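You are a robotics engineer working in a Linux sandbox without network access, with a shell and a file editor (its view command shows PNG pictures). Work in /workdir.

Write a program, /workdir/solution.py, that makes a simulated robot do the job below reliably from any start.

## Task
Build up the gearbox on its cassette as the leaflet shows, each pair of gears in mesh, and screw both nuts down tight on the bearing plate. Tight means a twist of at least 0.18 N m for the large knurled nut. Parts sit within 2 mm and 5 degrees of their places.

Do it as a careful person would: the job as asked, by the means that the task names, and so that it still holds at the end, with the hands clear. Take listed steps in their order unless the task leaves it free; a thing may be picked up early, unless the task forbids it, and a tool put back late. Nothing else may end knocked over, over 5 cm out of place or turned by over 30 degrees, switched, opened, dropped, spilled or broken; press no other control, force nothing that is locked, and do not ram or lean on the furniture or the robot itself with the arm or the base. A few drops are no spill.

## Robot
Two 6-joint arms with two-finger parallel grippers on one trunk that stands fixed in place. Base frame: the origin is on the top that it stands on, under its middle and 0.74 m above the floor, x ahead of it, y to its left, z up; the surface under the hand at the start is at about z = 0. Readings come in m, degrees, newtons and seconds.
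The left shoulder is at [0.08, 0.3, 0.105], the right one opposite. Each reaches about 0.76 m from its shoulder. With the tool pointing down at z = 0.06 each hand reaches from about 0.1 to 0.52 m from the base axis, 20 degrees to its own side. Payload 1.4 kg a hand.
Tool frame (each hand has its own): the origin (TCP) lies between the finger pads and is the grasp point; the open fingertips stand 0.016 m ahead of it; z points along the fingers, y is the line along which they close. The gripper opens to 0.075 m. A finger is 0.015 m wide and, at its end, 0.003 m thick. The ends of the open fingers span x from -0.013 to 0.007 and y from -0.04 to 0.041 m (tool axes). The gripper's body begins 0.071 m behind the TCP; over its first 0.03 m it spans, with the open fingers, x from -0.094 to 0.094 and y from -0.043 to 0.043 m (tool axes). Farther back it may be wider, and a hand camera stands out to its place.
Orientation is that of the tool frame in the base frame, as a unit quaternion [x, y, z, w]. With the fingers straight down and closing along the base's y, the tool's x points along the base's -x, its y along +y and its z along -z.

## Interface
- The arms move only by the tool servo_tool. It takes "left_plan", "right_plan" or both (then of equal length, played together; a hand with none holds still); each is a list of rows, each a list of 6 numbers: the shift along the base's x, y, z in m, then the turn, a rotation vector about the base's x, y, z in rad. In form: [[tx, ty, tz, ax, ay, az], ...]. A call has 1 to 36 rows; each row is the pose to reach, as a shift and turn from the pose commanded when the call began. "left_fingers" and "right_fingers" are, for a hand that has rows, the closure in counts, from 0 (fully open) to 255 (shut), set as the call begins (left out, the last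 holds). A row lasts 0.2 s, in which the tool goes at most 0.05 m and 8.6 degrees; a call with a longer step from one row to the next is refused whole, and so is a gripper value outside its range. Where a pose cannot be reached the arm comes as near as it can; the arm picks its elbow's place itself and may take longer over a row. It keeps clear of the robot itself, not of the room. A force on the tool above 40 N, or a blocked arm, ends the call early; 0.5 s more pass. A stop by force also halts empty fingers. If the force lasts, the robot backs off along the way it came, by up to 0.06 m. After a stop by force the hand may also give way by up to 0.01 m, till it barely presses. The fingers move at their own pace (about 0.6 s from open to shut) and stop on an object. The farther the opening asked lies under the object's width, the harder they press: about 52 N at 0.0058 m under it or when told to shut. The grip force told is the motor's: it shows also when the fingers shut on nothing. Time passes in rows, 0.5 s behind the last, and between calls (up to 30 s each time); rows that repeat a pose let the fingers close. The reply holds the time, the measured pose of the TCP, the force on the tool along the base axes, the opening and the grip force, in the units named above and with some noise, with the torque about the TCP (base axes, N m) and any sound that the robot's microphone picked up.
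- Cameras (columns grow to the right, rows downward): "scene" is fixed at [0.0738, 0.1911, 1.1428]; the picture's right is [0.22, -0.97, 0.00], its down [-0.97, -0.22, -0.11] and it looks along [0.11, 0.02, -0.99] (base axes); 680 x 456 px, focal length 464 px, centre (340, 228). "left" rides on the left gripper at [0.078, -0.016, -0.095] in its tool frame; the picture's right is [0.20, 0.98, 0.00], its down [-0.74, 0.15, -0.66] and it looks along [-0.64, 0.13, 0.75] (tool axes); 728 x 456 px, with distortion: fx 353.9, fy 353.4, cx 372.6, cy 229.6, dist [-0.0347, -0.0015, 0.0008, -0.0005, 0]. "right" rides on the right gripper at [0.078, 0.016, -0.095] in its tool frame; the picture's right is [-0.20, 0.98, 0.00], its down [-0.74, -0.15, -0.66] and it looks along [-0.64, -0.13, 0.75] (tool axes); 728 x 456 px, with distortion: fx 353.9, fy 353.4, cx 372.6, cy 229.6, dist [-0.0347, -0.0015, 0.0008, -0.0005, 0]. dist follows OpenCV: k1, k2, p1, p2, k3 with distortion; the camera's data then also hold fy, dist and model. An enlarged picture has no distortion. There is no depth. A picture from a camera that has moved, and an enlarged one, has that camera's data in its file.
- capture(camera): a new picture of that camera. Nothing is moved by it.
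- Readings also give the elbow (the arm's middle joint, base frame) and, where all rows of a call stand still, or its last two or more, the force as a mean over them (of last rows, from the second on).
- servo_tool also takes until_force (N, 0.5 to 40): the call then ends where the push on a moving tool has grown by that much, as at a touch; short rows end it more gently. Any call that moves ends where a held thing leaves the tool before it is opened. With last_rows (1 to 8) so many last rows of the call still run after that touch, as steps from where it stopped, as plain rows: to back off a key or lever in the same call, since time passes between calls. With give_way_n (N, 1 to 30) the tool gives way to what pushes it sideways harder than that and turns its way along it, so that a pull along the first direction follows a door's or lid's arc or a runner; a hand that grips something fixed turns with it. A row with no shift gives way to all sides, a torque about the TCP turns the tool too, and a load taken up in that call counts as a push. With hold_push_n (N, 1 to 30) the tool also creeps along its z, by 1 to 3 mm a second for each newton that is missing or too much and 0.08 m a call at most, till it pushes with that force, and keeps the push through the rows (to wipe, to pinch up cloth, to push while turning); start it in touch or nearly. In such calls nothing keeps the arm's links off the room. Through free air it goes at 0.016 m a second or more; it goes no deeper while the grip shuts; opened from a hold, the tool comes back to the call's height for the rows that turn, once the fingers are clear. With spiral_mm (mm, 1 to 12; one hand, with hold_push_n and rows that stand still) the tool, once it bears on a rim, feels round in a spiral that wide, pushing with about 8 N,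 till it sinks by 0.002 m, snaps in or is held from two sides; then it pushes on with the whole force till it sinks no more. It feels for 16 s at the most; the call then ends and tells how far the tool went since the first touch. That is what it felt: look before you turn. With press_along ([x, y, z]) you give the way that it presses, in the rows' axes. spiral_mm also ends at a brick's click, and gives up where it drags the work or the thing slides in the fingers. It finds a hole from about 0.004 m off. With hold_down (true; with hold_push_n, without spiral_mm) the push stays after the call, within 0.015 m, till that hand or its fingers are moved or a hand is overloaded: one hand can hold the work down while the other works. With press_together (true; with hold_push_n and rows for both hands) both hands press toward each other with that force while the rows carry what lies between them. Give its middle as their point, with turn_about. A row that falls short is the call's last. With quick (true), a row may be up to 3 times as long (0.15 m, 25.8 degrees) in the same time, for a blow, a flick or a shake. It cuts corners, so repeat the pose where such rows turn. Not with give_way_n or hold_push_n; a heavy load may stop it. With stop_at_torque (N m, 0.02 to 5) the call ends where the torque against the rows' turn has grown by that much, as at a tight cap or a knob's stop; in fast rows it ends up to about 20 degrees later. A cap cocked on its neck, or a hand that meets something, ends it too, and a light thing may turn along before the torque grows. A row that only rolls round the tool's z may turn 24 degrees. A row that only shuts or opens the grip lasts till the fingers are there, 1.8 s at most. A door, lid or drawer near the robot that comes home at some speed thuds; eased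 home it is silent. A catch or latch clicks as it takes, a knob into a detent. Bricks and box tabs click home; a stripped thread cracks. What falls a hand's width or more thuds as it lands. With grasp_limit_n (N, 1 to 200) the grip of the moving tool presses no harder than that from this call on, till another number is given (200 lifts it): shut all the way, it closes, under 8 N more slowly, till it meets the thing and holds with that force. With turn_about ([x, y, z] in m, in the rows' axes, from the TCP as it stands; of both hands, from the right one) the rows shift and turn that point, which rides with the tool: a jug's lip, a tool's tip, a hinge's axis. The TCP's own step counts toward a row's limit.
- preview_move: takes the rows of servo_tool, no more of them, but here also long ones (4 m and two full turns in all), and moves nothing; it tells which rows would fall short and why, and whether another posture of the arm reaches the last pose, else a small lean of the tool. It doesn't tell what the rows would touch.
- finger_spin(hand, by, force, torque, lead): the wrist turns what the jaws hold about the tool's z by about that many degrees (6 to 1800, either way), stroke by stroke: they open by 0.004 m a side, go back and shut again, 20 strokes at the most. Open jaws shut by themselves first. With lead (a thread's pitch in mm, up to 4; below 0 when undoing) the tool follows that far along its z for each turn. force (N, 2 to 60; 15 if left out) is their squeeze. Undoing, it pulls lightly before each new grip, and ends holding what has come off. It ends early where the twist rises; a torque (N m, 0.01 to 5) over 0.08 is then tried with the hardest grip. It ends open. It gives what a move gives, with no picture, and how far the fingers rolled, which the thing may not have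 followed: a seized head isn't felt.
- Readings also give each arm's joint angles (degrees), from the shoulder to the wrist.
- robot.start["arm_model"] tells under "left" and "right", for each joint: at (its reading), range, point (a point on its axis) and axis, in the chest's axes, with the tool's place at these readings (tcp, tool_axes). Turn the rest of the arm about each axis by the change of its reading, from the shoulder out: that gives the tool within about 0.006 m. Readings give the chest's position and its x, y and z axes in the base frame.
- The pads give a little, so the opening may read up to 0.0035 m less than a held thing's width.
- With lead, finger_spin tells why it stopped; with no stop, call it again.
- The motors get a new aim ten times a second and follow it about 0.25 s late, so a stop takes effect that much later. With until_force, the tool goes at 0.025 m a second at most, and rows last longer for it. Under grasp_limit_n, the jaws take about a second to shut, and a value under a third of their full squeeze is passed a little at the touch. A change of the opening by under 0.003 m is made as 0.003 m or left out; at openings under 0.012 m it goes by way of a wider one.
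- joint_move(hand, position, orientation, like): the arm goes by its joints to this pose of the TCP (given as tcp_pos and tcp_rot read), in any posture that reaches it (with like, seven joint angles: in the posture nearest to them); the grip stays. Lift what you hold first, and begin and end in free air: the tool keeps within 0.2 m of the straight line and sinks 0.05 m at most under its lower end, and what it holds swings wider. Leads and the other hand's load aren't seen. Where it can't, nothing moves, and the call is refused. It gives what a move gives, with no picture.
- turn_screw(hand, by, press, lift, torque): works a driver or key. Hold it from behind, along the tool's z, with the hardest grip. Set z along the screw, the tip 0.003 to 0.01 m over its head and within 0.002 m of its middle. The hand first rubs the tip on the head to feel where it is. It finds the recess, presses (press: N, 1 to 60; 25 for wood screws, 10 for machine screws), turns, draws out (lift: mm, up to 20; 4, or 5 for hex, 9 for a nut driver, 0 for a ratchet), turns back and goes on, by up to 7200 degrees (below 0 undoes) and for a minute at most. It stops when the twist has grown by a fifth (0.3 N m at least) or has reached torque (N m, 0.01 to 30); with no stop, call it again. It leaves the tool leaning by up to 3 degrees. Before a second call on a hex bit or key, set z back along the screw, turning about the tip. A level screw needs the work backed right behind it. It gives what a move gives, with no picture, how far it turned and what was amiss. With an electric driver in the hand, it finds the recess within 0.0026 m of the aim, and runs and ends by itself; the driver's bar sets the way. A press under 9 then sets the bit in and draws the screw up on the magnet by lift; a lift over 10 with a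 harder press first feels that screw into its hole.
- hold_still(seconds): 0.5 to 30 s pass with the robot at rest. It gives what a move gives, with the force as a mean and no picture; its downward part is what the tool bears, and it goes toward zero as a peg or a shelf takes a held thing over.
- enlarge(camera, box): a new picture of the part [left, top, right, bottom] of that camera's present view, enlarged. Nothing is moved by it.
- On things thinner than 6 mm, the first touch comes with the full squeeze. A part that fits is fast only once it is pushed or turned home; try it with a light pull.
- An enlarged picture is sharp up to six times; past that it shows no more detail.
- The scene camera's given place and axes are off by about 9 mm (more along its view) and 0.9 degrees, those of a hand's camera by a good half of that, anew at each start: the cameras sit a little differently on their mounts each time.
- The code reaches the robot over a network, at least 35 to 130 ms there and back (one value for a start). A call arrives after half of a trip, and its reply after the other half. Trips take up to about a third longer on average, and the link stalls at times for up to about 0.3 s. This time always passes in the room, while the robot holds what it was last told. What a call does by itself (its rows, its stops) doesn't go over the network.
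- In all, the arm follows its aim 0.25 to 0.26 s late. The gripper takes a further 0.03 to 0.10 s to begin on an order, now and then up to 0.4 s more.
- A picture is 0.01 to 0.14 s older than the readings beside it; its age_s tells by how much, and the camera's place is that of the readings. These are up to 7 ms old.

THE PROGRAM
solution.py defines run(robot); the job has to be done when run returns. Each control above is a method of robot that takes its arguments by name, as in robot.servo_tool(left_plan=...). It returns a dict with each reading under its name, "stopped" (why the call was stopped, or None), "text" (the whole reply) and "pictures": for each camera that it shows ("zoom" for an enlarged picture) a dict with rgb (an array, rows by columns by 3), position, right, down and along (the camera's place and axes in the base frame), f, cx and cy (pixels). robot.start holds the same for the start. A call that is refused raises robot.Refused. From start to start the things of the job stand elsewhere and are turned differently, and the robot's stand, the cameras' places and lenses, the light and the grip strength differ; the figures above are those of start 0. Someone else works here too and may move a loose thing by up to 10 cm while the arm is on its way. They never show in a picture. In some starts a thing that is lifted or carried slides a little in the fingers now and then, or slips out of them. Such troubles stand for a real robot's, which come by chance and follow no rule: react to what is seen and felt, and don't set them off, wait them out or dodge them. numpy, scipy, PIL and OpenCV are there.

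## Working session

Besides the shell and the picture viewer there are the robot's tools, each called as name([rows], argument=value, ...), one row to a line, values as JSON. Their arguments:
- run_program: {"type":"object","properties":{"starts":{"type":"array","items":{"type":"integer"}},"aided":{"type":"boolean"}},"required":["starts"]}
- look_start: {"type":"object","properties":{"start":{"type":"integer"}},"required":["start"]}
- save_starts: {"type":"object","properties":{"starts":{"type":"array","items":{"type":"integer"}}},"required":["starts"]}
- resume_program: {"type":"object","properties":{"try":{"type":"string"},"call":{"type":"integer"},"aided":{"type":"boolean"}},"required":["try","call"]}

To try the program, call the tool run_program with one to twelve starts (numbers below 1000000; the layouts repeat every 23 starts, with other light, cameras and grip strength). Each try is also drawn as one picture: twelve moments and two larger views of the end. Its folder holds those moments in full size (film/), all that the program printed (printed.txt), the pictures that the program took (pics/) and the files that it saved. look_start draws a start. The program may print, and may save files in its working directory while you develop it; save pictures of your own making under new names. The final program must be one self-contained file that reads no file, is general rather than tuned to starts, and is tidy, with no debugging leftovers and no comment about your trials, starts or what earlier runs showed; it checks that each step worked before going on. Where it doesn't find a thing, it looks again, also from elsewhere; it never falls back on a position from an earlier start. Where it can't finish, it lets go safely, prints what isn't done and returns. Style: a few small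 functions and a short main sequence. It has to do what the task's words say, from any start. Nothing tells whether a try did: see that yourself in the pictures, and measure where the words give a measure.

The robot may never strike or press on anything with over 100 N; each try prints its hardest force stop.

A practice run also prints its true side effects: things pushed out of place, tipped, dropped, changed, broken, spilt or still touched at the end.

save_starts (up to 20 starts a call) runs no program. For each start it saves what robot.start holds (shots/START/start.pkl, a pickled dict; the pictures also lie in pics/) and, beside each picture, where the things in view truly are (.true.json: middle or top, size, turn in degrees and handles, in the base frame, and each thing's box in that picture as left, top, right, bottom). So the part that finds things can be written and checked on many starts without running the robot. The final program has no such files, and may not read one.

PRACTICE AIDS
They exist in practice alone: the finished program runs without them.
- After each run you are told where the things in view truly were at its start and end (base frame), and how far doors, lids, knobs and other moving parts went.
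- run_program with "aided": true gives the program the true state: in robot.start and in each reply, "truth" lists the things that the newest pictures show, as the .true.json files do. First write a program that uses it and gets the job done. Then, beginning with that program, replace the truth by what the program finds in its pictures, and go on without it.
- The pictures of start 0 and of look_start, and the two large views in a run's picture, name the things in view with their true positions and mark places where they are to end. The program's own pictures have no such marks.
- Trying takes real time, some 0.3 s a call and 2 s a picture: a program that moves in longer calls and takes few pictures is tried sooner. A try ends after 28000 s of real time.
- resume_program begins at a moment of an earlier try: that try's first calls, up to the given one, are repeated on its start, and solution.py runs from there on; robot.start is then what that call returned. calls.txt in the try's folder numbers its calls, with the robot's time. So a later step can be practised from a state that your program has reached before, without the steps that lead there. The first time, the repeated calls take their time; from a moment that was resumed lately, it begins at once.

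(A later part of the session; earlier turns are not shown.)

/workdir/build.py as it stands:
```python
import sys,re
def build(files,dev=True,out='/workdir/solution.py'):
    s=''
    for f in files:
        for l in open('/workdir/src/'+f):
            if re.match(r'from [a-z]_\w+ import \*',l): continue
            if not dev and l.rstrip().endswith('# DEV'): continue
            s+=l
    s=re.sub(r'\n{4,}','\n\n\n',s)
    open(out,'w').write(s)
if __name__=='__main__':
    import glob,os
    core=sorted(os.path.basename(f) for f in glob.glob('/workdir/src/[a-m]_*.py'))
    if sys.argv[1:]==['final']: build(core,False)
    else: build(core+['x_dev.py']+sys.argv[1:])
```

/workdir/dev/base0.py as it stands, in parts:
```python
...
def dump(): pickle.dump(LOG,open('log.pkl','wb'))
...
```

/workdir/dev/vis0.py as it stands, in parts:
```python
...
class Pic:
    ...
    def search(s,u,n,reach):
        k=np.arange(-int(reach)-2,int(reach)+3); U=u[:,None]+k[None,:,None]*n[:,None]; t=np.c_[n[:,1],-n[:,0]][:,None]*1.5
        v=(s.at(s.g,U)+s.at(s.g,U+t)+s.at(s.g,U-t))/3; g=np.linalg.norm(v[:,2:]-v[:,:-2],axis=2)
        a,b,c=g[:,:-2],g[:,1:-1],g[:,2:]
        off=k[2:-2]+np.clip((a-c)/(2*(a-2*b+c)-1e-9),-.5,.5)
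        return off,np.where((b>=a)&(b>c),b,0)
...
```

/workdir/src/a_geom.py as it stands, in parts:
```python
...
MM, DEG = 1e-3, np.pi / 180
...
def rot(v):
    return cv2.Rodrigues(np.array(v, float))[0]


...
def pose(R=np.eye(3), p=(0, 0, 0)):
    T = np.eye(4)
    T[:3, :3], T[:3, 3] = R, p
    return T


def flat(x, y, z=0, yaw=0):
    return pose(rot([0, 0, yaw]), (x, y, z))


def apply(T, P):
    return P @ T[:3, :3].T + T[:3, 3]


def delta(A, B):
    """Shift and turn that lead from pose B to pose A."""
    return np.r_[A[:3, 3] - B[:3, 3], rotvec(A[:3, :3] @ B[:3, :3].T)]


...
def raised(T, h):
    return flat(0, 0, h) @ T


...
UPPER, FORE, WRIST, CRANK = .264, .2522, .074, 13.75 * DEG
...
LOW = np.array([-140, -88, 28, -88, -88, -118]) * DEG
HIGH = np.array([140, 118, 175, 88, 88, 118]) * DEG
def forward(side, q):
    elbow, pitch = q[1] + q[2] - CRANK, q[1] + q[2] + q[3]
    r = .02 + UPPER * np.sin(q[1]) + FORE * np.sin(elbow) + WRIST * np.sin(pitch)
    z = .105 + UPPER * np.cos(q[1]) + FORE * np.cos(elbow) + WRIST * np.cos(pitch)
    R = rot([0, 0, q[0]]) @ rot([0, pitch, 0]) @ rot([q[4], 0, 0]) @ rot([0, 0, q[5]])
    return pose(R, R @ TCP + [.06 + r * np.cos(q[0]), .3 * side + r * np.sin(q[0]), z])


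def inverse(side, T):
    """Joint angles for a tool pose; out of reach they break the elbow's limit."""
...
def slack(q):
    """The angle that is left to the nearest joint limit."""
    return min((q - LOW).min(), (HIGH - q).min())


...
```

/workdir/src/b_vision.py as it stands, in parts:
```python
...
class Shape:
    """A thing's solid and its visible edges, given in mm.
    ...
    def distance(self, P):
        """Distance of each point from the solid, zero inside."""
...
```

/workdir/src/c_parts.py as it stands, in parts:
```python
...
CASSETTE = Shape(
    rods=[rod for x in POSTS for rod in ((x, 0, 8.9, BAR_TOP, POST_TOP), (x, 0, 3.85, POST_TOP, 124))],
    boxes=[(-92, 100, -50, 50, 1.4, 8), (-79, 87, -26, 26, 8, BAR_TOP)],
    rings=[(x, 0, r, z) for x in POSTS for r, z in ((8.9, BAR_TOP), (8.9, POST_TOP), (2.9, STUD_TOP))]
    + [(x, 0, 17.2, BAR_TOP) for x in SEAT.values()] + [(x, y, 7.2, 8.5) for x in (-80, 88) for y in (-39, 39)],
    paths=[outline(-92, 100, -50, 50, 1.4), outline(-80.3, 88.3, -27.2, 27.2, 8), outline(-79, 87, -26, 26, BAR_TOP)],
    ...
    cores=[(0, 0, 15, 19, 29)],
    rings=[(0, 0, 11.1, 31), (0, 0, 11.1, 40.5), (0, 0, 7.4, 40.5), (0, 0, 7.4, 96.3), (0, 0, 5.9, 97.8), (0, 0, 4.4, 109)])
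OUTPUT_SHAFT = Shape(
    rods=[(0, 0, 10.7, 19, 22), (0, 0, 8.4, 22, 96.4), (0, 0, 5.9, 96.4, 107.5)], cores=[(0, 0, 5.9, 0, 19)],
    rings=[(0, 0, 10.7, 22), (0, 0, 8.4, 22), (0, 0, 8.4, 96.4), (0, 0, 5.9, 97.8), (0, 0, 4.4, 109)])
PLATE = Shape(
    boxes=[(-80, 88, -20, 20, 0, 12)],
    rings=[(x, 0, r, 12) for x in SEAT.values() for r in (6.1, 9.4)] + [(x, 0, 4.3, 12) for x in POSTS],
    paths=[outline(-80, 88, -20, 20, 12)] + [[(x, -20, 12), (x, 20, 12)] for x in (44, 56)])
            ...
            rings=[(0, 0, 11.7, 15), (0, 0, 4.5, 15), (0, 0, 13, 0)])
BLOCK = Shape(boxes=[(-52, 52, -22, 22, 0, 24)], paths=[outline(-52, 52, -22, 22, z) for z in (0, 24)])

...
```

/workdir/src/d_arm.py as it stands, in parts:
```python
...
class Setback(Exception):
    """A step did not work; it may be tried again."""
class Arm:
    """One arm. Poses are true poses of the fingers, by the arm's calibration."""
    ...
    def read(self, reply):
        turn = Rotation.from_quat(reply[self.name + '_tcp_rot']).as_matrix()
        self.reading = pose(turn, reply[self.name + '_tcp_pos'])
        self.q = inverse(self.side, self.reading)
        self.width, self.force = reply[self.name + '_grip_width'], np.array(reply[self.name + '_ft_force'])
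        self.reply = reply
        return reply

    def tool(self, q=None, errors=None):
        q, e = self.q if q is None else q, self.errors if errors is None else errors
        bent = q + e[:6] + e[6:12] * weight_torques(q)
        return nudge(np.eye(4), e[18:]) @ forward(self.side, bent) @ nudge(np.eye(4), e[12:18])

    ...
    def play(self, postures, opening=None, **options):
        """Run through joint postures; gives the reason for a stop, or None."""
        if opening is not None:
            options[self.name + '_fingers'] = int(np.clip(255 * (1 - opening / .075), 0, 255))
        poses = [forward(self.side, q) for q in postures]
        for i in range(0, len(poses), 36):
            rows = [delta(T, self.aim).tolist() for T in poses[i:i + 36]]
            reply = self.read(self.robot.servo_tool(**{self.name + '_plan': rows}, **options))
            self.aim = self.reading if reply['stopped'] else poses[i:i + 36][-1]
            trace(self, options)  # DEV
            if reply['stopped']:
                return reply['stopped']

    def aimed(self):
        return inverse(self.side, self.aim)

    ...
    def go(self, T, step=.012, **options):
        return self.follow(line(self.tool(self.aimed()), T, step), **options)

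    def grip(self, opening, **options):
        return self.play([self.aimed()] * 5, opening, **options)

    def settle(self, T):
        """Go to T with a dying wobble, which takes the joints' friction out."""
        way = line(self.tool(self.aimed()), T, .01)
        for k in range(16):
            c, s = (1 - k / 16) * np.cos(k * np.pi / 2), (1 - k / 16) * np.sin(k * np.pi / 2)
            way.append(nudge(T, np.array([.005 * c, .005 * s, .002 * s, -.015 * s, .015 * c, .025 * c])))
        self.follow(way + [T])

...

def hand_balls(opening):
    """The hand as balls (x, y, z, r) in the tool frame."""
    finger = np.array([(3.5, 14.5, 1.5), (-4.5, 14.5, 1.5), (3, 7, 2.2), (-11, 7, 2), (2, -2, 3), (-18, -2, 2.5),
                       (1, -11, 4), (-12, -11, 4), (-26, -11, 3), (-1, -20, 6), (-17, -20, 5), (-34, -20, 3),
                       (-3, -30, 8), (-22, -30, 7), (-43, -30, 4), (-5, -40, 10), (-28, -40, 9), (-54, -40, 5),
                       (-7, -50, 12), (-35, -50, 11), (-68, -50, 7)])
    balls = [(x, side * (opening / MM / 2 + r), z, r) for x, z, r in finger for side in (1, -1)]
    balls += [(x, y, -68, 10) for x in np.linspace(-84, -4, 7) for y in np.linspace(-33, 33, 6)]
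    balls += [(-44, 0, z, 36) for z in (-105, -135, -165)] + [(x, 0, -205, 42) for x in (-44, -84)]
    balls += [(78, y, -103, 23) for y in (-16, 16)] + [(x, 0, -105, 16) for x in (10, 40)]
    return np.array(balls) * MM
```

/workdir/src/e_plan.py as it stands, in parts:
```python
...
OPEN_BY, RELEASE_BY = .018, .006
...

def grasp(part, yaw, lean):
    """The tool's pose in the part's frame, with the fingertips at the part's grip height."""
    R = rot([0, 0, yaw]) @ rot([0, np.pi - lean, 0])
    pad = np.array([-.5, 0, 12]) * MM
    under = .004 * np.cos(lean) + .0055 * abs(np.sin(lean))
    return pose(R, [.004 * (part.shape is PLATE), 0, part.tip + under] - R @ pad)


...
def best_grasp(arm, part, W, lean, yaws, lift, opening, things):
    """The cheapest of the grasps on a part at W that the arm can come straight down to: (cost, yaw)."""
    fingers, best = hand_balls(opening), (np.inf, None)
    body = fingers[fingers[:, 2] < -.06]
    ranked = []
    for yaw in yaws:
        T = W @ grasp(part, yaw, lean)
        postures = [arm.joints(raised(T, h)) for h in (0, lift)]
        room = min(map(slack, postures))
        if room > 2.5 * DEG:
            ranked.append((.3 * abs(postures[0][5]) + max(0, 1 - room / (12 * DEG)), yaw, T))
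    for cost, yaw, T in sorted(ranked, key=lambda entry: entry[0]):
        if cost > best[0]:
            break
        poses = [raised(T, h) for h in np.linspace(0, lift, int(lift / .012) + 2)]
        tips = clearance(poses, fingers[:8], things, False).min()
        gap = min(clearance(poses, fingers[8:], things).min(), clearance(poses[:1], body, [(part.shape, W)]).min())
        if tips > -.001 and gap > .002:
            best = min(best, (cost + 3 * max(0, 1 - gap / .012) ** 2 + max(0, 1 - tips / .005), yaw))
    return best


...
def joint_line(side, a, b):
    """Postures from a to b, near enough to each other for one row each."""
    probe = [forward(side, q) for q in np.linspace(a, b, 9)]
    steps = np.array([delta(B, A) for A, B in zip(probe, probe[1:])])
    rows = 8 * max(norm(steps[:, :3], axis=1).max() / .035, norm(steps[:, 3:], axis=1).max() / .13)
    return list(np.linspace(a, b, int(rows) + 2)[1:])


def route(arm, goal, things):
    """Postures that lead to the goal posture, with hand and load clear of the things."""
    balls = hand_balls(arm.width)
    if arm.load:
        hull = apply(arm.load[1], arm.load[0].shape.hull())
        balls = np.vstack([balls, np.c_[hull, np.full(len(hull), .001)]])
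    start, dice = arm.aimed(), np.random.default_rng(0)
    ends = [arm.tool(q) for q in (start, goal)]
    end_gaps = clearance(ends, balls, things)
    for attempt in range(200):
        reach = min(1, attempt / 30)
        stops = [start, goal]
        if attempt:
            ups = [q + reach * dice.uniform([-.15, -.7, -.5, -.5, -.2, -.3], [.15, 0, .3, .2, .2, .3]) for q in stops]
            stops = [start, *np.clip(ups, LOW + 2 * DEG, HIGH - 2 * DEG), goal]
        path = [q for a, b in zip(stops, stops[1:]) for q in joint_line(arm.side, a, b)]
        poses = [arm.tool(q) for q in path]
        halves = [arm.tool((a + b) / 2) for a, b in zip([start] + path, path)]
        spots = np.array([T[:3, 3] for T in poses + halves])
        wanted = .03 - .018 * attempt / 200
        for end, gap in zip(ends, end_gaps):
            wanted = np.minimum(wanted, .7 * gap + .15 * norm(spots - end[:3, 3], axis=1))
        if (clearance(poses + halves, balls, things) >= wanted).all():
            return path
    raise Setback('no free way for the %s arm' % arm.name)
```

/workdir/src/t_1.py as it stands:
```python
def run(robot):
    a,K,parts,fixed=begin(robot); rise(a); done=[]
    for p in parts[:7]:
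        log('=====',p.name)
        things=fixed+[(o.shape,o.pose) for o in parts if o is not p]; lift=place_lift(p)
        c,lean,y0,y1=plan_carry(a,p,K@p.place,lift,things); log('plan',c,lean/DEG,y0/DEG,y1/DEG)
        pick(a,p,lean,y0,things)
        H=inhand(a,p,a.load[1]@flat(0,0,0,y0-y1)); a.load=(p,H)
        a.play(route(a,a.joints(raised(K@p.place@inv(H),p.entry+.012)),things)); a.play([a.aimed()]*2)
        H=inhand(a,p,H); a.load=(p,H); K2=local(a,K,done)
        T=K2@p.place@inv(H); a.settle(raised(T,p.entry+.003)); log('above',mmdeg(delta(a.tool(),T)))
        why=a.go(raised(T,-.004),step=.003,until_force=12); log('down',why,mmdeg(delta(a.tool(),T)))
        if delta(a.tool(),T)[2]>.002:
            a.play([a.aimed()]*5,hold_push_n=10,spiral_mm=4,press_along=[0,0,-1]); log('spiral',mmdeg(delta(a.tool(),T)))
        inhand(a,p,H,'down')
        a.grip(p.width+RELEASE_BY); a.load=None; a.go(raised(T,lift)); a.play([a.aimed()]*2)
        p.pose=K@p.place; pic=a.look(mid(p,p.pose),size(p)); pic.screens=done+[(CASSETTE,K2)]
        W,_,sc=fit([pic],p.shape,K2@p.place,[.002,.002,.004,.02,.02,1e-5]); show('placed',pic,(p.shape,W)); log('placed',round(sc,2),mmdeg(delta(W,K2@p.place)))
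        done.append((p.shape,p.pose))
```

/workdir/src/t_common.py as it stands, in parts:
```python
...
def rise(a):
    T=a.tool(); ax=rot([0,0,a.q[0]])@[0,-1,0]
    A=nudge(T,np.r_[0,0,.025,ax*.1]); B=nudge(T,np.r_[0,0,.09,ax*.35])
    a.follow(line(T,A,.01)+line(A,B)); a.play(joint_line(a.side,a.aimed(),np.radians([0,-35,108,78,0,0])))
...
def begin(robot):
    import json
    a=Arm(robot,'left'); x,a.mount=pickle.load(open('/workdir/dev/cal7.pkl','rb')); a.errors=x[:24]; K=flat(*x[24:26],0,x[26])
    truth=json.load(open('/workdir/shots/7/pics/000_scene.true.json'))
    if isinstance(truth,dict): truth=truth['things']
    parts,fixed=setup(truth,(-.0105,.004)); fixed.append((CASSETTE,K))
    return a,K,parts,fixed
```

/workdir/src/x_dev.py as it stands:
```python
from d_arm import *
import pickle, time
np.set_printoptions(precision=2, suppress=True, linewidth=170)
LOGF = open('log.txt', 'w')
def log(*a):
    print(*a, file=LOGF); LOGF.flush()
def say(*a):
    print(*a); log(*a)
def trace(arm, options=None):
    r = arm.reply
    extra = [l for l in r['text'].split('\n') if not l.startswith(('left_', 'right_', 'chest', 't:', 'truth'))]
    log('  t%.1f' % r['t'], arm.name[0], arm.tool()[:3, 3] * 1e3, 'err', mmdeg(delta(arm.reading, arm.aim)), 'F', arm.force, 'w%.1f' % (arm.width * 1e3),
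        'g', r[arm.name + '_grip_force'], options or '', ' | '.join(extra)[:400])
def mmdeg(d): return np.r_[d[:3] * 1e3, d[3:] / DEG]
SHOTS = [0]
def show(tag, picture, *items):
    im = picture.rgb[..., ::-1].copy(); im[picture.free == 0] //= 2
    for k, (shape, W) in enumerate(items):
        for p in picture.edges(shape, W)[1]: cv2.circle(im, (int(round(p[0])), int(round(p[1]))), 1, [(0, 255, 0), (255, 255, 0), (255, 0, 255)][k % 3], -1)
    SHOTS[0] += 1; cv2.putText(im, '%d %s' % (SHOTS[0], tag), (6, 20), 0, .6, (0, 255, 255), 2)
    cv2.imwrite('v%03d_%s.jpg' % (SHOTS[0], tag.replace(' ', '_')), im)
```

View /workdir/view/a.png

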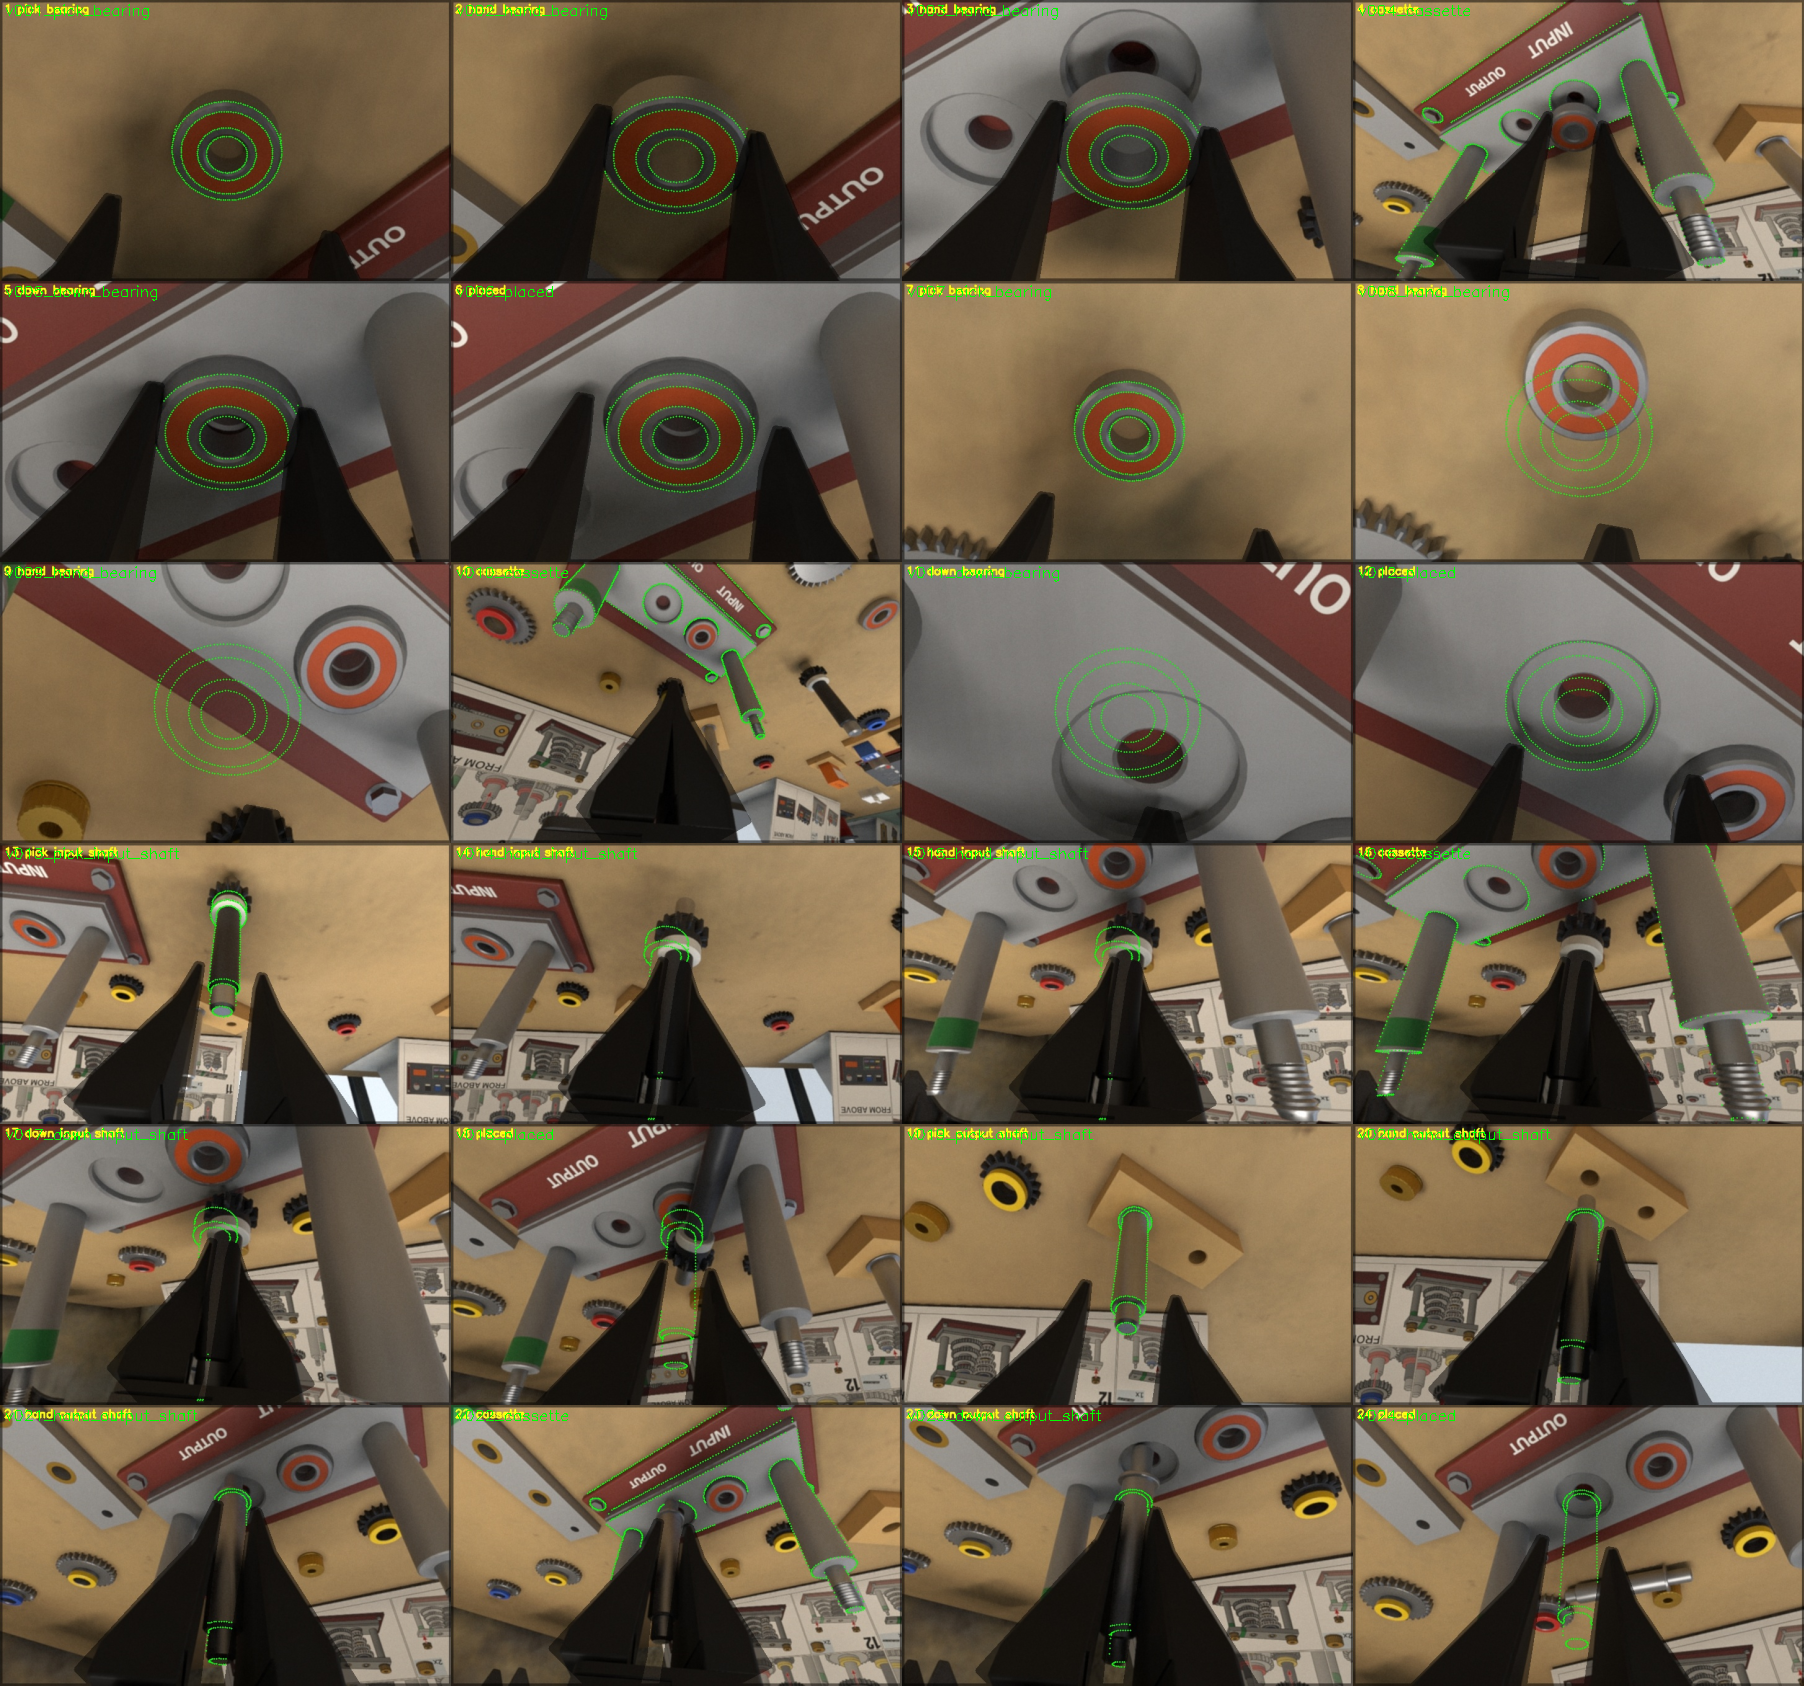

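```bash
cd /workdir/src; cat > t_2.py <<'E'
def run(robot):
    a,K,parts,fixed=begin(robot); rise(a); rng=np.random.default_rng(0); out=[]
    b=Arm(robot,'right'); rise(b); a.read(b.reply)
    # joint_move behaviour
    for k in range(3):
        q=np.radians([0,-35,108,78,0,0])+rng.uniform(-.02,.02,6)*k; T=forward(1,q)
        r=robot.joint_move(hand='left',position=T[:3,3].tolist(),orientation=Rotation.from_matrix(T[:3,:3]).as_quat().tolist(),like=list(a.reply['left_joint angles']))
        a.read(r); a.aim=T; trace(a); a.settle(a.tool(q))
    # friction and stiffness data
    data=[]
    for q0 in ([0,-35,108,78,0,0],[20,10,70,75,10,40],[10,25,45,70,-10,-60]):
        q0=np.radians(q0); a.play(joint_line(1,a.aimed(),q0))
        for k in range(10):
            q=q0+rng.choice([-1,1],6)*.04; a.play([q0]); a.play([(q+q0)/2,q,q,q,q]); data.append((q0,q,a.q,a.force,a.reply['left_torque']))
    a.play(joint_line(1,a.aimed(),np.radians([0,-35,108,78,0,0])))
    t0=time.time()
    while len(out)<500:
        h=rng.uniform(-2.2,1.6); r=rng.uniform(.06,.24); lean=rng.choice([-20,-10,0,0,10,20,30,40])*DEG
        T=pose(rot([0,0,rng.uniform(0,6.283)])@rot([0,np.pi-lean,0]),[.06+r*np.cos(h),.3+r*np.sin(h),rng.uniform(.02,.14)]); q=inverse(1,T)
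        if slack(q)<.04: continue
        q1=q+[0,-.1,-.45,.2,0,0]; q1=np.clip(q1,LOW+.05,HIGH-.05); q0=np.r_[q[0],np.radians([-20,100,75,0,0])]
        rows=[delta(forward(1,x),a.aim).tolist() for x in (q0,q1,(q1+q)/2,q)]
        try: t=robot.preview_move(left_plan=rows)['text']
        except robot.Refused as e: t='refused '+str(e)
        out.append((q,t))
    pickle.dump((data,out),open('probe.pkl','wb'))
E
cd ..; python3 build.py t_common.py t_2.py
```

```text
(no output)
```

run_program(starts=[7], aided=true)

```text
start 7: the program crashed; ended at 38 s after 24 calls; force stops 0; side effects: none; picture: runs/014_start7/film.png
truly, at the start (base frame, m): ball bearing middle [0.213, 0.077, 0.005], turned -178.0 degrees; ball bearing middle [0.187, 0.273, 0.005], turned -10.0 degrees; input shaft middle [0.269, 0.276, 0.054], turned -60.0 degrees; output shaft middle [0.419, 0.247, 0.059], turned -123.0 degrees; white banded output gear middle [0.193, 0.166, 0.01], turned 27.0 degrees; yellow banded output gear middle [0.335, -0.134, 0.01], turned -174.0 degrees; yellow banded input gear middle [0.406, 0.164, 0.01], turned 168.0 degrees; red banded output gear middle [0.421, -0.025, 0.01], turned -127.0 degrees; red banded input gear middle [0.456, 0.461, 0.01], turned 146.0 degrees; blue banded output gear middle [0.321, -0.266, 0.01], turned 167.0 degrees; blue banded input gear middle [0.254, 0.491, 0.01], turned 2.0 degrees; bearing plate middle [0.214, -0.015, 0.006], turned 171.0 degrees; large knurled nut middle [0.436, 0.091, 0.008], turned -129.0 degrees; large knurled nut middle [0.469, -0.136, 0.008], turned 156.0 degrees; shaft block middle [0.434, 0.27, 0.012], turned -123.0 degrees; gearbox leaflet middle [0.631, 0.108, 0.133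], turned -90.0 degrees
truly, at the end (base frame, m): ball bearing middle [0.213, 0.077, 0.005], turned -178.0 degrees; ball bearing middle [0.187, 0.273, 0.005], turned -10.0 degrees; input shaft middle [0.269, 0.276, 0.054], turned -60.0 degrees; output shaft middle [0.419, 0.247, 0.059], turned -123.0 degrees; white banded output gear middle [0.193, 0.166, 0.01], turned 27.0 degrees; yellow banded output gear middle [0.335, -0.134, 0.01], turned -174.0 degrees; yellow banded input gear middle [0.406, 0.164, 0.01], turned 168.0 degrees; red banded output gear middle [0.421, -0.025, 0.01], turned -127.0 degrees; red banded input gear middle [0.456, 0.461, 0.01], turned 146.0 degrees; blue banded output gear middle [0.321, -0.266, 0.01], turned 167.0 degrees; blue banded input gear middle [0.254, 0.491, 0.01], turned 2.0 degrees; bearing plate middle [0.214, -0.015, 0.006], turned 171.0 degrees; large knurled nut middle [0.436, 0.091, 0.008], turned -129.0 degrees; large knurled nut middle [0.469, -0.136, 0.008], turned 156.0 degrees; shaft block middle [0.434, 0.27, 0.012], turned -123.0 degrees; black relay middle [0.234, 0.558, 0.022], turned -90.0 degrees
Traceback (most recent call last):
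  File "solution.py", line 634, in run
    q=q0+rng.choice([-1,1],6)*.04; a.play([q0]); a.play([(q+q0)/2,q,q,q,q]); data.append((q0,q,a.q,a.force,a.reply['left_torque']))
                                   ~~~~~~^^^^^^
  File "solution.py", line 395, in play
    reply = self.read(self.robot.servo_tool(**{self.name + '_plan': rows}, **options))
                      ~~~~~~~~~~~~~~~~~~~~~^^^^^^^^^^^^^^^^^^^^^^^^^^^^^^^^^^^^^^^^^^
Refused: row 1 steps farther than a row can; nothing moved
```

```bash
cd /workdir/runs/014_start7; sed -n 5,11p log.txt | cut -c1-260; python3 -c "
import pickle,numpy as np
np.set_printoptions(precision=2,suppress=True,linewidth=170)
data,out=pickle.load(open('probe.pkl','rb'))
for q,t in out[:8]: print(np.degrees(q).round(),t[:600])
for i in range(3):
    d=data[i*10:i*10+10]; S=np.array([np.sign(x[1]-x[0]) for x in d]); E=np.degrees([x[2]-x[1] for x in d])
    print('dead',np.array([(E[S[:,j]<0,j].mean()-E[S[:,j]>0,j].mean())/2 for j in range(6)]),'bias',np.array([(E[S[:,j]<0,j].mean()+E[S[:,j]>0,j].mean())/2 for j in range(6)]),'sd',np.array([E[S[:,j]<0,j].std() for j in range(6)]))
"
```

```text
  t8.4 l [209.85 305.12 216.63] err [ 0.27 -0.6   1.8  -0.33 -0.07 -0.09] F [ 1.7 -0.3  1.6] w74.9 g 0.1  
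  t12.6 l [209.65 305.71 214.36] err [ 0.07 -0.   -0.5  -0.14  0.18  0.08] F [-0.2 -0.4  0.6] w74.9 g 0.1  left joints allow a turn about the tool's z of: [140.0, -140.0]
  t13.4 l [208.08 303.71 212.82] err [ 1.66  0.29  0.98  0.12 -0.64  0.01] F [ 0.5 -1.4  1.8] w74.9 g 0.0  
  t17.6 l [206.29 303.02 211.9 ] err [-0.14 -0.41 -0.01 -0.11 -0.06 -0.05] F [-0.5 -0.5  0.7] w74.9 g 0.1  left joints allow a turn about the tool's z of: [140.0, -140.0]
  t18.3 l [208.6  305.61 218.26] err [-0.83  0.12  1.83  0.01  0.38  0.21] F [ 0.4 -2.9  0.1] w74.9 g 0.0  
  t22.5 l [209.61 305.79 215.11] err [ 0.17  0.32 -1.27  0.01  0.38  0.21] F [ 0.5 -1.2 -0.5] w74.9 g 0.0  left joints allow a turn about the tool's z of: [140.0, -140.0]
  t23.3 l [209.65 305.97 212.39] err [ 0.07  0.3  -2.4  -0.28  0.04  0.16] F [ 0.5  0.  -3.2] w74.9 g 0.1  left joints allow a turn about the tool's z of: [140.0, -140.0]Traceback (most recent call last):
  File "<string>", line 4, in <module>
    data,out=pickle.load(open('probe.pkl','rb'))
                         ~~~~^^^^^^^^^^^^^^^^^^
FileNotFoundError: [Errno 2] No such file or directory: 'probe.pkl'
```

```bash
cd /workdir; sed -i 's/a.play(\[q0\]); a.play(\[(q+q0)\/2,q,q,q,q\])/a.play(joint_line(1,a.aimed(),q0)); a.play([(2*q0+q)\/3,(q0+2*q)\/3,q,q,q,q])/' src/t_2.py; python3 build.py t_common.py t_2.py
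```

```text
(no output)
```

run_program(starts=[7], aided=true)

```text
start 7: the program ran to its end; ended at 134 s after 574 calls; force stops 0; side effects: none; picture: runs/015_start7/film.png
truly, at the start (base frame, m): ball bearing middle [0.213, 0.077, 0.005], turned -178.0 degrees; ball bearing middle [0.187, 0.273, 0.005], turned -10.0 degrees; input shaft middle [0.269, 0.276, 0.054], turned -60.0 degrees; output shaft middle [0.419, 0.247, 0.059], turned -123.0 degrees; white banded output gear middle [0.193, 0.166, 0.01], turned 27.0 degrees; yellow banded output gear middle [0.335, -0.134, 0.01], turned -174.0 degrees; yellow banded input gear middle [0.406, 0.164, 0.01], turned 168.0 degrees; red banded output gear middle [0.421, -0.025, 0.01], turned -127.0 degrees; red banded input gear middle [0.456, 0.461, 0.01], turned 146.0 degrees; blue banded output gear middle [0.321, -0.266, 0.01], turned 167.0 degrees; blue banded input gear middle [0.254, 0.491, 0.01], turned 2.0 degrees; bearing plate middle [0.214, -0.015, 0.006], turned 171.0 degrees; large knurled nut middle [0.436, 0.091, 0.008], turned -129.0 degrees; large knurled nut middle [0.469, -0.136, 0.008], turned 156.0 degrees; shaft block middle [0.434, 0.27, 0.012], turned -123.0 degrees; gearbox leaflet middle [0.631, 0.108, 0.133], turned -90.0 degrees
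truly, at the end (base frame, m): ball bearing middle [0.213, 0.077, 0.005], turned -178.0 degrees; ball bearing middle [0.187, 0.273, 0.005], turned -10.0 degrees; input shaft middle [0.269, 0.276, 0.054], turned -60.0 degrees; output shaft middle [0.419, 0.247, 0.059], turned -123.0 degrees; white banded output gear middle [0.193, 0.166, 0.01], turned 27.0 degrees; yellow banded output gear middle [0.335, -0.134, 0.01], turned -174.0 degrees; yellow banded input gear middle [0.406, 0.164, 0.01], turned 168.0 degrees; red banded output gear middle [0.421, -0.025, 0.01], turned -127.0 degrees; red banded input gear middle [0.456, 0.461, 0.01], turned 146.0 degrees; blue banded output gear middle [0.321, -0.266, 0.01], turned 167.0 degrees; blue banded input gear middle [0.254, 0.491, 0.01], turned 2.0 degrees; bearing plate middle [0.214, -0.015, 0.006], turned 171.0 degrees; large knurled nut middle [0.436, 0.091, 0.008], turned -129.0 degrees; large knurled nut middle [0.469, -0.136, 0.008], turned 156.0 degrees; shaft block middle [0.434, 0.27, 0.012], turned -123.0 degrees; black relay middle [0.234, 0.558, 0.022], turned -90.0 degrees
```

```bash
cd /workdir/runs/015_start7; python3 -c "
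import pickle,numpy as np
np.set_printoptions(precision=2,suppress=True,linewidth=170)
data,out=pickle.load(open('probe.pkl','rb'))
for q,t in out[:8]: print(np.degrees(q).round(),t[:600])
for i in range(3):
    d=data[i*10:i*10+10]; S=np.array([np.sign(x[1]-x[0]) for x in d]); E=np.degrees([x[2]-x[1] for x in d])
    print('dead',np.array([(E[S[:,j]<0,j].mean()-E[S[:,j]>0,j].mean())/2 for j in range(6)]),'bias',np.array([(E[S[:,j]<0,j].mean()+E[S[:,j]>0,j].mean())/2 for j in range(6)]),'sd',np.array([E[S[:,j]<0,j].std() for j in range(6)]))
"
```

```text
[ -96.  -26.  131.   72.   10. -106.] every row is in reach
[-126.  -16.  116.   74.    8.   49.] left hand would fall short: row 1, 2 (row 1: joint 4 at its end (1 is at the shoulder); short by 0.252 m and 92.0 degrees; another posture of the arm reaches the last pose)
[ 88.   8. 121.  71.   2.  -5.] every row is in reach
[ 82. -21. 132.  78.   4. -21.] every row is in reach
[-42. -31. 143.  41. -13. -24.] every row is in reach
[ -1. -28. 145.  51.  16.  51.] every row is in reach
[-26. -34. 146.  35.  23.  31.] every row is in reach
[103. -22. 151.  68.   9. -27.] left hand would fall short: row 3, 4 (row 3: the arm would meet the robot's body; short by 0.014 m and 2.0 degrees; no clear posture reaches the last pose from here)
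dead [0.29 0.19 0.52 0.44 0.45 0.51] bias [-0.07 -0.03  0.1  -0.01 -0.05 -0.11] sd [0.14 0.12 0.07 0.09 0.04 0.05]
dead [0.31 0.63 0.5  0.42 0.44 0.49] bias [ 0.03  0.07  0.08  0.05 -0.05 -0.01] sd [0.12 0.13 0.04 0.11 0.16 0.07]
dead [ 0.31  0.69 -0.14  0.34  0.47  0.44] bias [-0.    0.34 -0.13  0.26 -0.   -0.07] sd [0.1  0.26 0.26 0.21 0.24 0.08]
```

```bash
cd /workdir/dev; cat > s1.py <<'E'
import sys; sys.path[:0]=['../src','..']
from e_plan import *
import pickle,re,collections
np.set_printoptions(precision=1,suppress=True,linewidth=170)
data,out=pickle.load(open('../runs/015_start7/probe.pkl','rb'))
D=[]
for q,t in out:
    if 'every row' in t: D.append((q,0,0))
    elif 'body' in t and re.search(r'row [\d, ]*4 \(',t) and 'row 1' not in t: D.append((q,1,float(re.search(r'short by ([\d.]+)',t).group(1))))
print(len(D),sum(d[1] for d in D),collections.Counter(re.sub(r'[\d.]+','',t)[:90] for q,t in out).most_common(12))
B=hand_balls(.075); B=B[~((B[:,0]>.07)&(B[:,1]>0))]
def seg(P,a,b):
    t=((P-a)@(b-a)/((b-a)@(b-a))).clip(0,1); return norm(P-a-t[:,None]*(b-a),axis=1)
F=[]
for q,y,s in D:
    P=apply(forward(1,q),B[:,:3]); d=np.array([np.cos(q[0]),np.sin(q[0]),0]); sh=np.array([.06,.3,.105])+.02*d; el=sh+UPPER*(d*np.sin(q[1])+[0,0,np.cos(q[1])])
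    f=[(seg(P,np.array([.06,.3,0]),np.array([.06,.3,.1]))-B[:,3]),(seg(P,sh,el)-B[:,3]),(np.hypot(P[:,0],P[:,1])-B[:,3]),seg(P,np.array([0,.3,0.02]),np.array([0,-.3,.02]))-B[:,3]]
    F.append([y,s*1e3]+[x.min()*1e3 for x in f]+[x.argmin() for x in f[:2]]+list(q/DEG))
F=np.array(F); m=np.minimum(F[:,2]-8,F[:,3])
print(F[F[:,0]==1][np.argsort(-m[F[:,0]==1])][:30]); print(); print(F[F[:,0]==0][np.argsort(m[F[:,0]==0])][:15]); print(len(B))
E
python3 s1.py
```

```text
453 168 [('every row is in reach', 285), ("left hand would fall short: row  (row : the arm would meet the robot's body; short by  m a", 116), ("left hand would fall short: row ,  (row : the arm would meet the robot's body; short by  m", 40), ('left hand would fall short: row , ,  (row : joint  at its end ( is at the shoulder); short', 17), ("left hand would fall short: row , ,  (row : the arm would meet the robot's body; short by ", 12), ('left hand would fall short: row ,  (row : joint  at its end ( is at the shoulder); short b', 11), ('left hand would fall short: row  (row : joint  at its end ( is at the shoulder); short by ', 9), ('left hand would fall short: row , , ,  (row : joint  at its end ( is at the shoulder); sho', 8), ("left hand would fall short: row , ,  (row : the arm can't take that pose from this posture", 1), ('left hand would fall short: row , ,  (row : joint ,  at its end ( is at the shoulder); sho', 1)]
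[[   1.    37.   178.2  160.     3.8    7.6   89.    89.  -100.2   -3.5  128.5   50.2    8.8   61.5]
 [   1.    63.   178.   158.2   17.    36.8   36.    36.   -95.8   -9.1  128.1   52.8  -18.3  -65.3]
 [   1.    66.   188.6  157.3    6.   111.4   37.    37.  -105.4    0.9  110.6   77.8  -17.8   61.9]
 [   1.    24.   170.9  141.5   11.2   90.5    5.    89.  -109.2    2.4  111.3   79.7  -15.    47.5]
 [   1.    29.   159.7  141.1    4.6   23.6   40.    40.   -83.5   -8.5  133.4   55.1   -0.  -108.2]
 [   1.    27.   159.3  135.9   40.    89.5   36.    36.  -106.1   -9.4  116.6   82.8  -28.4 -110.4]
 [   1.     8.   143.7  123.4   40.    34.5   36.    36.  -112.1  -16.3  130.    60.    -7.9  -51.6]
 [   1.    40.   143.6  122.9   10.2   43.4   36.    36.  -104.7   -6.6  123.7   69.3    7.7  -50.2]
 [   1.    72.   141.3  122.3   48.3   23.8   39.    39.  -111.8   -5.8  132.    65.    28.   112.8]
 [   1.     8.   140.7  119.3   31.1   97.9    5.    37.  -106.7   -3.8  117.3   80.3  -14.6   45.6]
 [   1.     4.   160.7  115.4    4.7   86.    89.    89.  -101.4  -10.   115.7   74.3   -0.   -25.4]
 [   1.    41.   161.8  115.3  -24.3   62.4   89.    89.  -104.4    2.1  111.    66.9   -0.    -5.6]
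 [   1.    33.   165.2  112.9  -19.9   31.9   89.    89.   -96.8   10.9  109.7   68.9   -3.2   18.2]
 [   1.    39.   117.8  101.5   35.3   24.2   89.    89.  -108.2  -20.   144.4   39.5  -12.1  -35.9]
 [   1.    48.   130.8  101.4   18.6   31.9   89.    89.  -107.5   -6.4  123.7   62.7    0.    33.7]
 [   1.     4.   123.9   89.8   19.5   83.9    0.    89.  -112.1  -10.4  118.3   81.6    3.4  -19.6]
 [   1.     3.    90.7   77.1  359.2  135.7   89.    89.    73.4  -28.7  142.5   58.1   -6.   -36.5]
 [   1.    62.   111.5   71.    35.3   68.6    1.    89.  -110.6   -3.8  120.4   81.6   -8.4   24. ]
 [   1.     9.    86.4   67.2   98.    30.4   36.    36.   -86.5  -27.4  139.9   67.5   -0.   -81.5]
 [   1.    15.    86.7   66.4  106.1   73.1   36.    36.  -103.7  -22.5  136.7   76.7  -28.1 -112.1]
 [   1.     6.    76.3   56.5  379.8  118.1   37.    37.    68.8  -29.4  138.8   70.6    0.    73.3]
 [   1.    53.    65.    53.2  361.2  117.7   40.    47.    72.6  -36.2  152.8   61.8   19.9  -94.9]
 [   1.     4.    72.5   53.1  177.4  133.1   36.    36.   -23.5  -27.3  143.1   64.3   -0.   -45.9]
 [   1.    26.    68.    52.6  101.9   34.8   38.    38.   -51.5  -31.7  148.2   66.7   19.8  -80.6]
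 [   1.     7.    62.1   51.8  191.    97.4   36.    36.   -49.5  -50.4  144.3   76.5  -39.   -74.9]
 [   1.    48.    68.8   51.8  125.2   57.2   36.    36.   -81.8  -31.6  146.3   64.8  -10.   -87.1]
 [   1.    28.    62.1   51.7  172.   107.    37.    37.   -47.3  -28.5  149.6   58.9    0.    60.9]
 [   1.    28.    66.9   50.9  167.8  106.6   39.    39.   -51.4  -32.9  148.5   64.5    0.    97.5]
 [   1.    43.    65.2   50.7  199.7  136.3   41.    41.   -29.1  -35.   149.7   65.9  -20.    88.3]
 [   1.    15.    68.3   50.7  367.6  115.9   36.    36.    62.7  -39.1  144.4   68.   -29.3  -76.3]]

[[   0.     0.    77.3   29.1   66.7   54.9   89.    89.  -103.   -25.5  132.    73.5    0.     7.9]
 [   0.     0.    77.7   31.7  310.4  135.5   89.    89.    81.8  -28.   133.4   74.6    0.    19.5]
 [   0.     0.    83.3   33.6  257.   133.9   89.    89.    71.4  -52.4  131.8   80.8   -3.    -8.3]
 [   0.     0.    61.7   34.   213.   118.4   89.    89.   -34.1  -30.2  140.4   69.8   -0.   -14.2]
 [   0.     0.    43.4   35.2  250.1  127.6   89.    89.    30.   -60.3  144.3   70.2  -15.7  -29.2]
 [   0.     0.    89.    38.1  230.   141.8   89.    89.   -33.4  -27.2  130.5   76.7    0.    19.6]
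 [   0.     0.    97.1   41.   305.7  184.4   89.    89.    11.5  -13.4  127.5   75.9   -0.6    3.7]
 [   0.     0.   103.9   41.3  330.4  126.2    0.    89.    89.7  -18.3  125.2   83.     0.    -0.1]
 [   0.     0.    53.9   41.9  225.9  105.3   89.    89.   -16.5  -49.9  149.9   55.1  -17.3  -32.6]
 [   0.     0.    94.5   42.   184.9  120.     1.    89.   -52.3   -7.   125.3   81.3   -4.1   11.4]
 [   0.     0.    74.6   43.2  101.1   91.3    1.    89.   -72.   -20.6  134.8   74.8   -4.5   26.5]
 [   0.     0.    55.9   43.8  257.3  131.6   89.    89.    24.2  -28.9  146.6   62.3   -0.   -22.7]
 [   0.     0.    74.7   44.3  332.4  171.4   89.    89.    44.7  -16.9  132.9   64.    -0.    -2.1]
 [   0.     0.    81.5   46.3  214.4  164.5   89.    89.   -37.9  -26.9  129.6   67.4    1.1    6.5]
 [   0.     0.    80.8   46.4  254.1  153.7   89.    89.   -27.9    4.2  131.6   63.8   -3.9   10.9]]
92
```

```bash
cd /workdir/dev; cat >> s1.py <<'E'
print('-----')
import itertools
y=F[:,0]==1
PP=[apply(forward(1,q),B[:,:3]) for q,_,_ in D]; cam=np.where(B[:,0]>.07)[0]
def gap(shape): return np.array([(shape.distance(P)-B[:,3]).min() for P in PP])*1e3
arm=F[:,3]
res=[]
for R1,H1 in itertools.product((45,55,65,75,85),(40,70,100,130,160)):
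  g1=gap(Shape(cores=[(60,300,R1,0,H1)]))
  for X,H in itertools.product((20,40,60),(30,60,120)):
    g2=gap(Shape(boxes=[(-50,X,-340,340,0,H)]))
    for R2,R3 in itertools.product((20,40,50),(25,32,40)):
        bad=(g1<2)|(g2<2)|(F[:,4]<R2+2)|(arm<R3+2); res.append(((y&~bad).sum()*4+(bad&~y).sum(),(y&~bad).sum(),(bad&~y).sum(),R1,H1,X,H,R2,R3))
for r in sorted(res)[:12]: print(*r)
_,_,_,R1,H1,X,H,R2,R3=sorted(res)[0]
bad=(gap(Shape(cores=[(60,300,R1,0,H1)],boxes=[(-50,X,-340,340,0,H)]))<2)|(F[:,4]<R2+2)|(arm<R3+2); print(F[y&~bad])
E
python3 s1.py | sed -n '/-----/,$p'
```

```text
-----
47 3 35 75 130 20 60 40 32
49 4 33 75 130 20 30 40 32
50 3 38 75 130 40 60 40 32
50 3 38 75 130 60 60 40 32
50 4 34 75 130 40 30 40 32
50 4 34 75 130 60 30 40 32
51 7 23 65 130 60 60 40 32
51 8 19 75 100 20 60 40 32
52 3 40 75 130 20 60 40 40
52 4 36 85 100 20 60 40 40
52 5 32 75 130 20 60 40 25
52 5 32 85 100 20 60 40 32
[[   1.     3.    90.7   77.1  359.2  135.7   89.    89.    73.4  -28.7  142.5   58.1   -6.   -36.5]
 [   1.    15.    86.7   66.4  106.1   73.1   36.    36.  -103.7  -22.5  136.7   76.7  -28.1 -112.1]
 [   1.     4.    61.5   44.4  214.4  152.8   89.    89.   -34.   -48.2  137.5   51.4    7.5    9.1]]
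```

```bash
cd /workdir/src; python3 - <<'E'
s=open('c_parts.py').read()
s=s.replace("BLOCK = Shape(","ROBOT = Shape(cores=[(60, 300, 78, 0, 135), (60, -300, 78, 0, 135), (0, 0, 42, 0, 1200)], boxes=[(-50, 25, -340, 340, 0, 60)])\nBLOCK = Shape(")
s=s.replace("15, 66,","15, 76,").replace("17, 66,","17, 76,")
s=s.replace("rings=[(0, 0, 11.1, 31),","rings=[(0, 0, 5.9, 1.5), (0, 0, 11.1, 31),")
s=s.replace("cores=[(0, 0, 5.9, 0, 19)],\n    rings=[(0, 0, 10.7, 22),","cores=[(0, 0, 5.9, 0, 19)],\n    rings=[(0, 0, 10.7, 19), (0, 0, 10.7, 22),")
open('c_parts.py','w').write(s)
s=open('d_arm.py').read()
s=s.replace("""            self.aim = self.reading if reply['stopped'] else poses[i:i + 36][-1]
            trace(self, options)  # DEV
            if reply['stopped']:
                return reply['stopped']
""","""            self.aim = poses[i:i + 36][-1]
            trace(self, options)  # DEV
            if 'out of reach' in reply['text']:
                self.relax()
                raise Setback('the %s arm could not reach' % self.name)
            if reply['stopped'] or 'hold_push_n' in options:
                self.relax()
                return reply['stopped']

    def relax(self):
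        \"\"\"Command the pose that the hand has got to.\"\"\"
        self.aim = self.reading
        self.read(self.robot.joint_move(hand=self.name, position=self.aim[:3, 3].tolist(),
                                        orientation=Rotation.from_matrix(self.aim[:3, :3]).as_quat().tolist(),
                                        like=list(self.reply[self.name + '_joint angles'])))
        trace(self, 'relax')  # DEV
""")
s=s.replace("def hand_balls(opening):","def hand_balls(arm, opening):").replace("[(78, y, -103, 23) for y in (-16, 16)] + [(x, 0, -105, 16) for x in (10, 40)]","[(x, 0, -105, 16) for x in (10, 40)] + [(78, -16 * arm.side, -103, 24)]")
open('d_arm.py','w').write(s)
s=open('e_plan.py').read()
s=s.replace("hand_balls(opening)","hand_balls(arm, opening)").replace("hand_balls(arm.width)","hand_balls(arm, arm.width)")
s=s.replace("if room > 2.5 * DEG:","if room > 2.5 * DEG and not any(folded(arm, q) for q in postures):")
s=s.replace("def grasp(part","""def folded(arm, q):
    \"\"\"Whether the hand's camera comes too near the upper arm.\"\"\"
    shoulder = flat(.06, .3 * arm.side, .105, q[0]) @ pose(rot([0, q[1], 0]), (.02, 0, 0))
    camera = (inv(shoulder) @ forward(arm.side, q) @ arm.given_mount)[:3, 3]
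    return norm(camera - [0, 0, np.clip(camera[2], 0, UPPER)]) < .07


def grasp(part""")
open('e_plan.py','w').write(s)
s=open('x_dev.py').read()
s=s.replace("'truth'))]","'truth', 'left joints', 'right joints'))]")
open('x_dev.py','w').write(s)
s=open('t_common.py').read()
s=s.replace("fixed.append((CASSETTE,K))","fixed+=[(CASSETTE,K),(ROBOT,np.eye(4))]")
open('t_common.py','w').write(s)
s=open('t_1.py').read()
s=s.replace("why=a.go(raised(T,-.004),step=.003,until_force=12)","why=a.go(raised(T,-.012),step=.003,until_force=15)").replace("""        if delta(a.tool(),T)[2]>.002:""","""        if delta(a.tool(),T)[2]>.0035:""")
s=s.replace("a.grip(p.width+RELEASE_BY); a.load=None; a.go(raised(T,lift)); a.play([a.aimed()]*2)","a.relax(); a.grip(p.width+RELEASE_BY); a.load=None; a.go(raised(T,lift+.005)); a.play([a.aimed()]*2)")
s=s.replace("parts[:7]","parts[:12]")
s=s.replace("        done.append((p.shape,p.pose))","        done.append((p.shape,p.pose))\n        if sc<.3 and p.shape is not PLATE and 'gear' not in p.name: return")
open('t_1.py','w').write(s)
E
cd ..; python3 build.py t_common.py t_1.py
```

```text
(no output)
```

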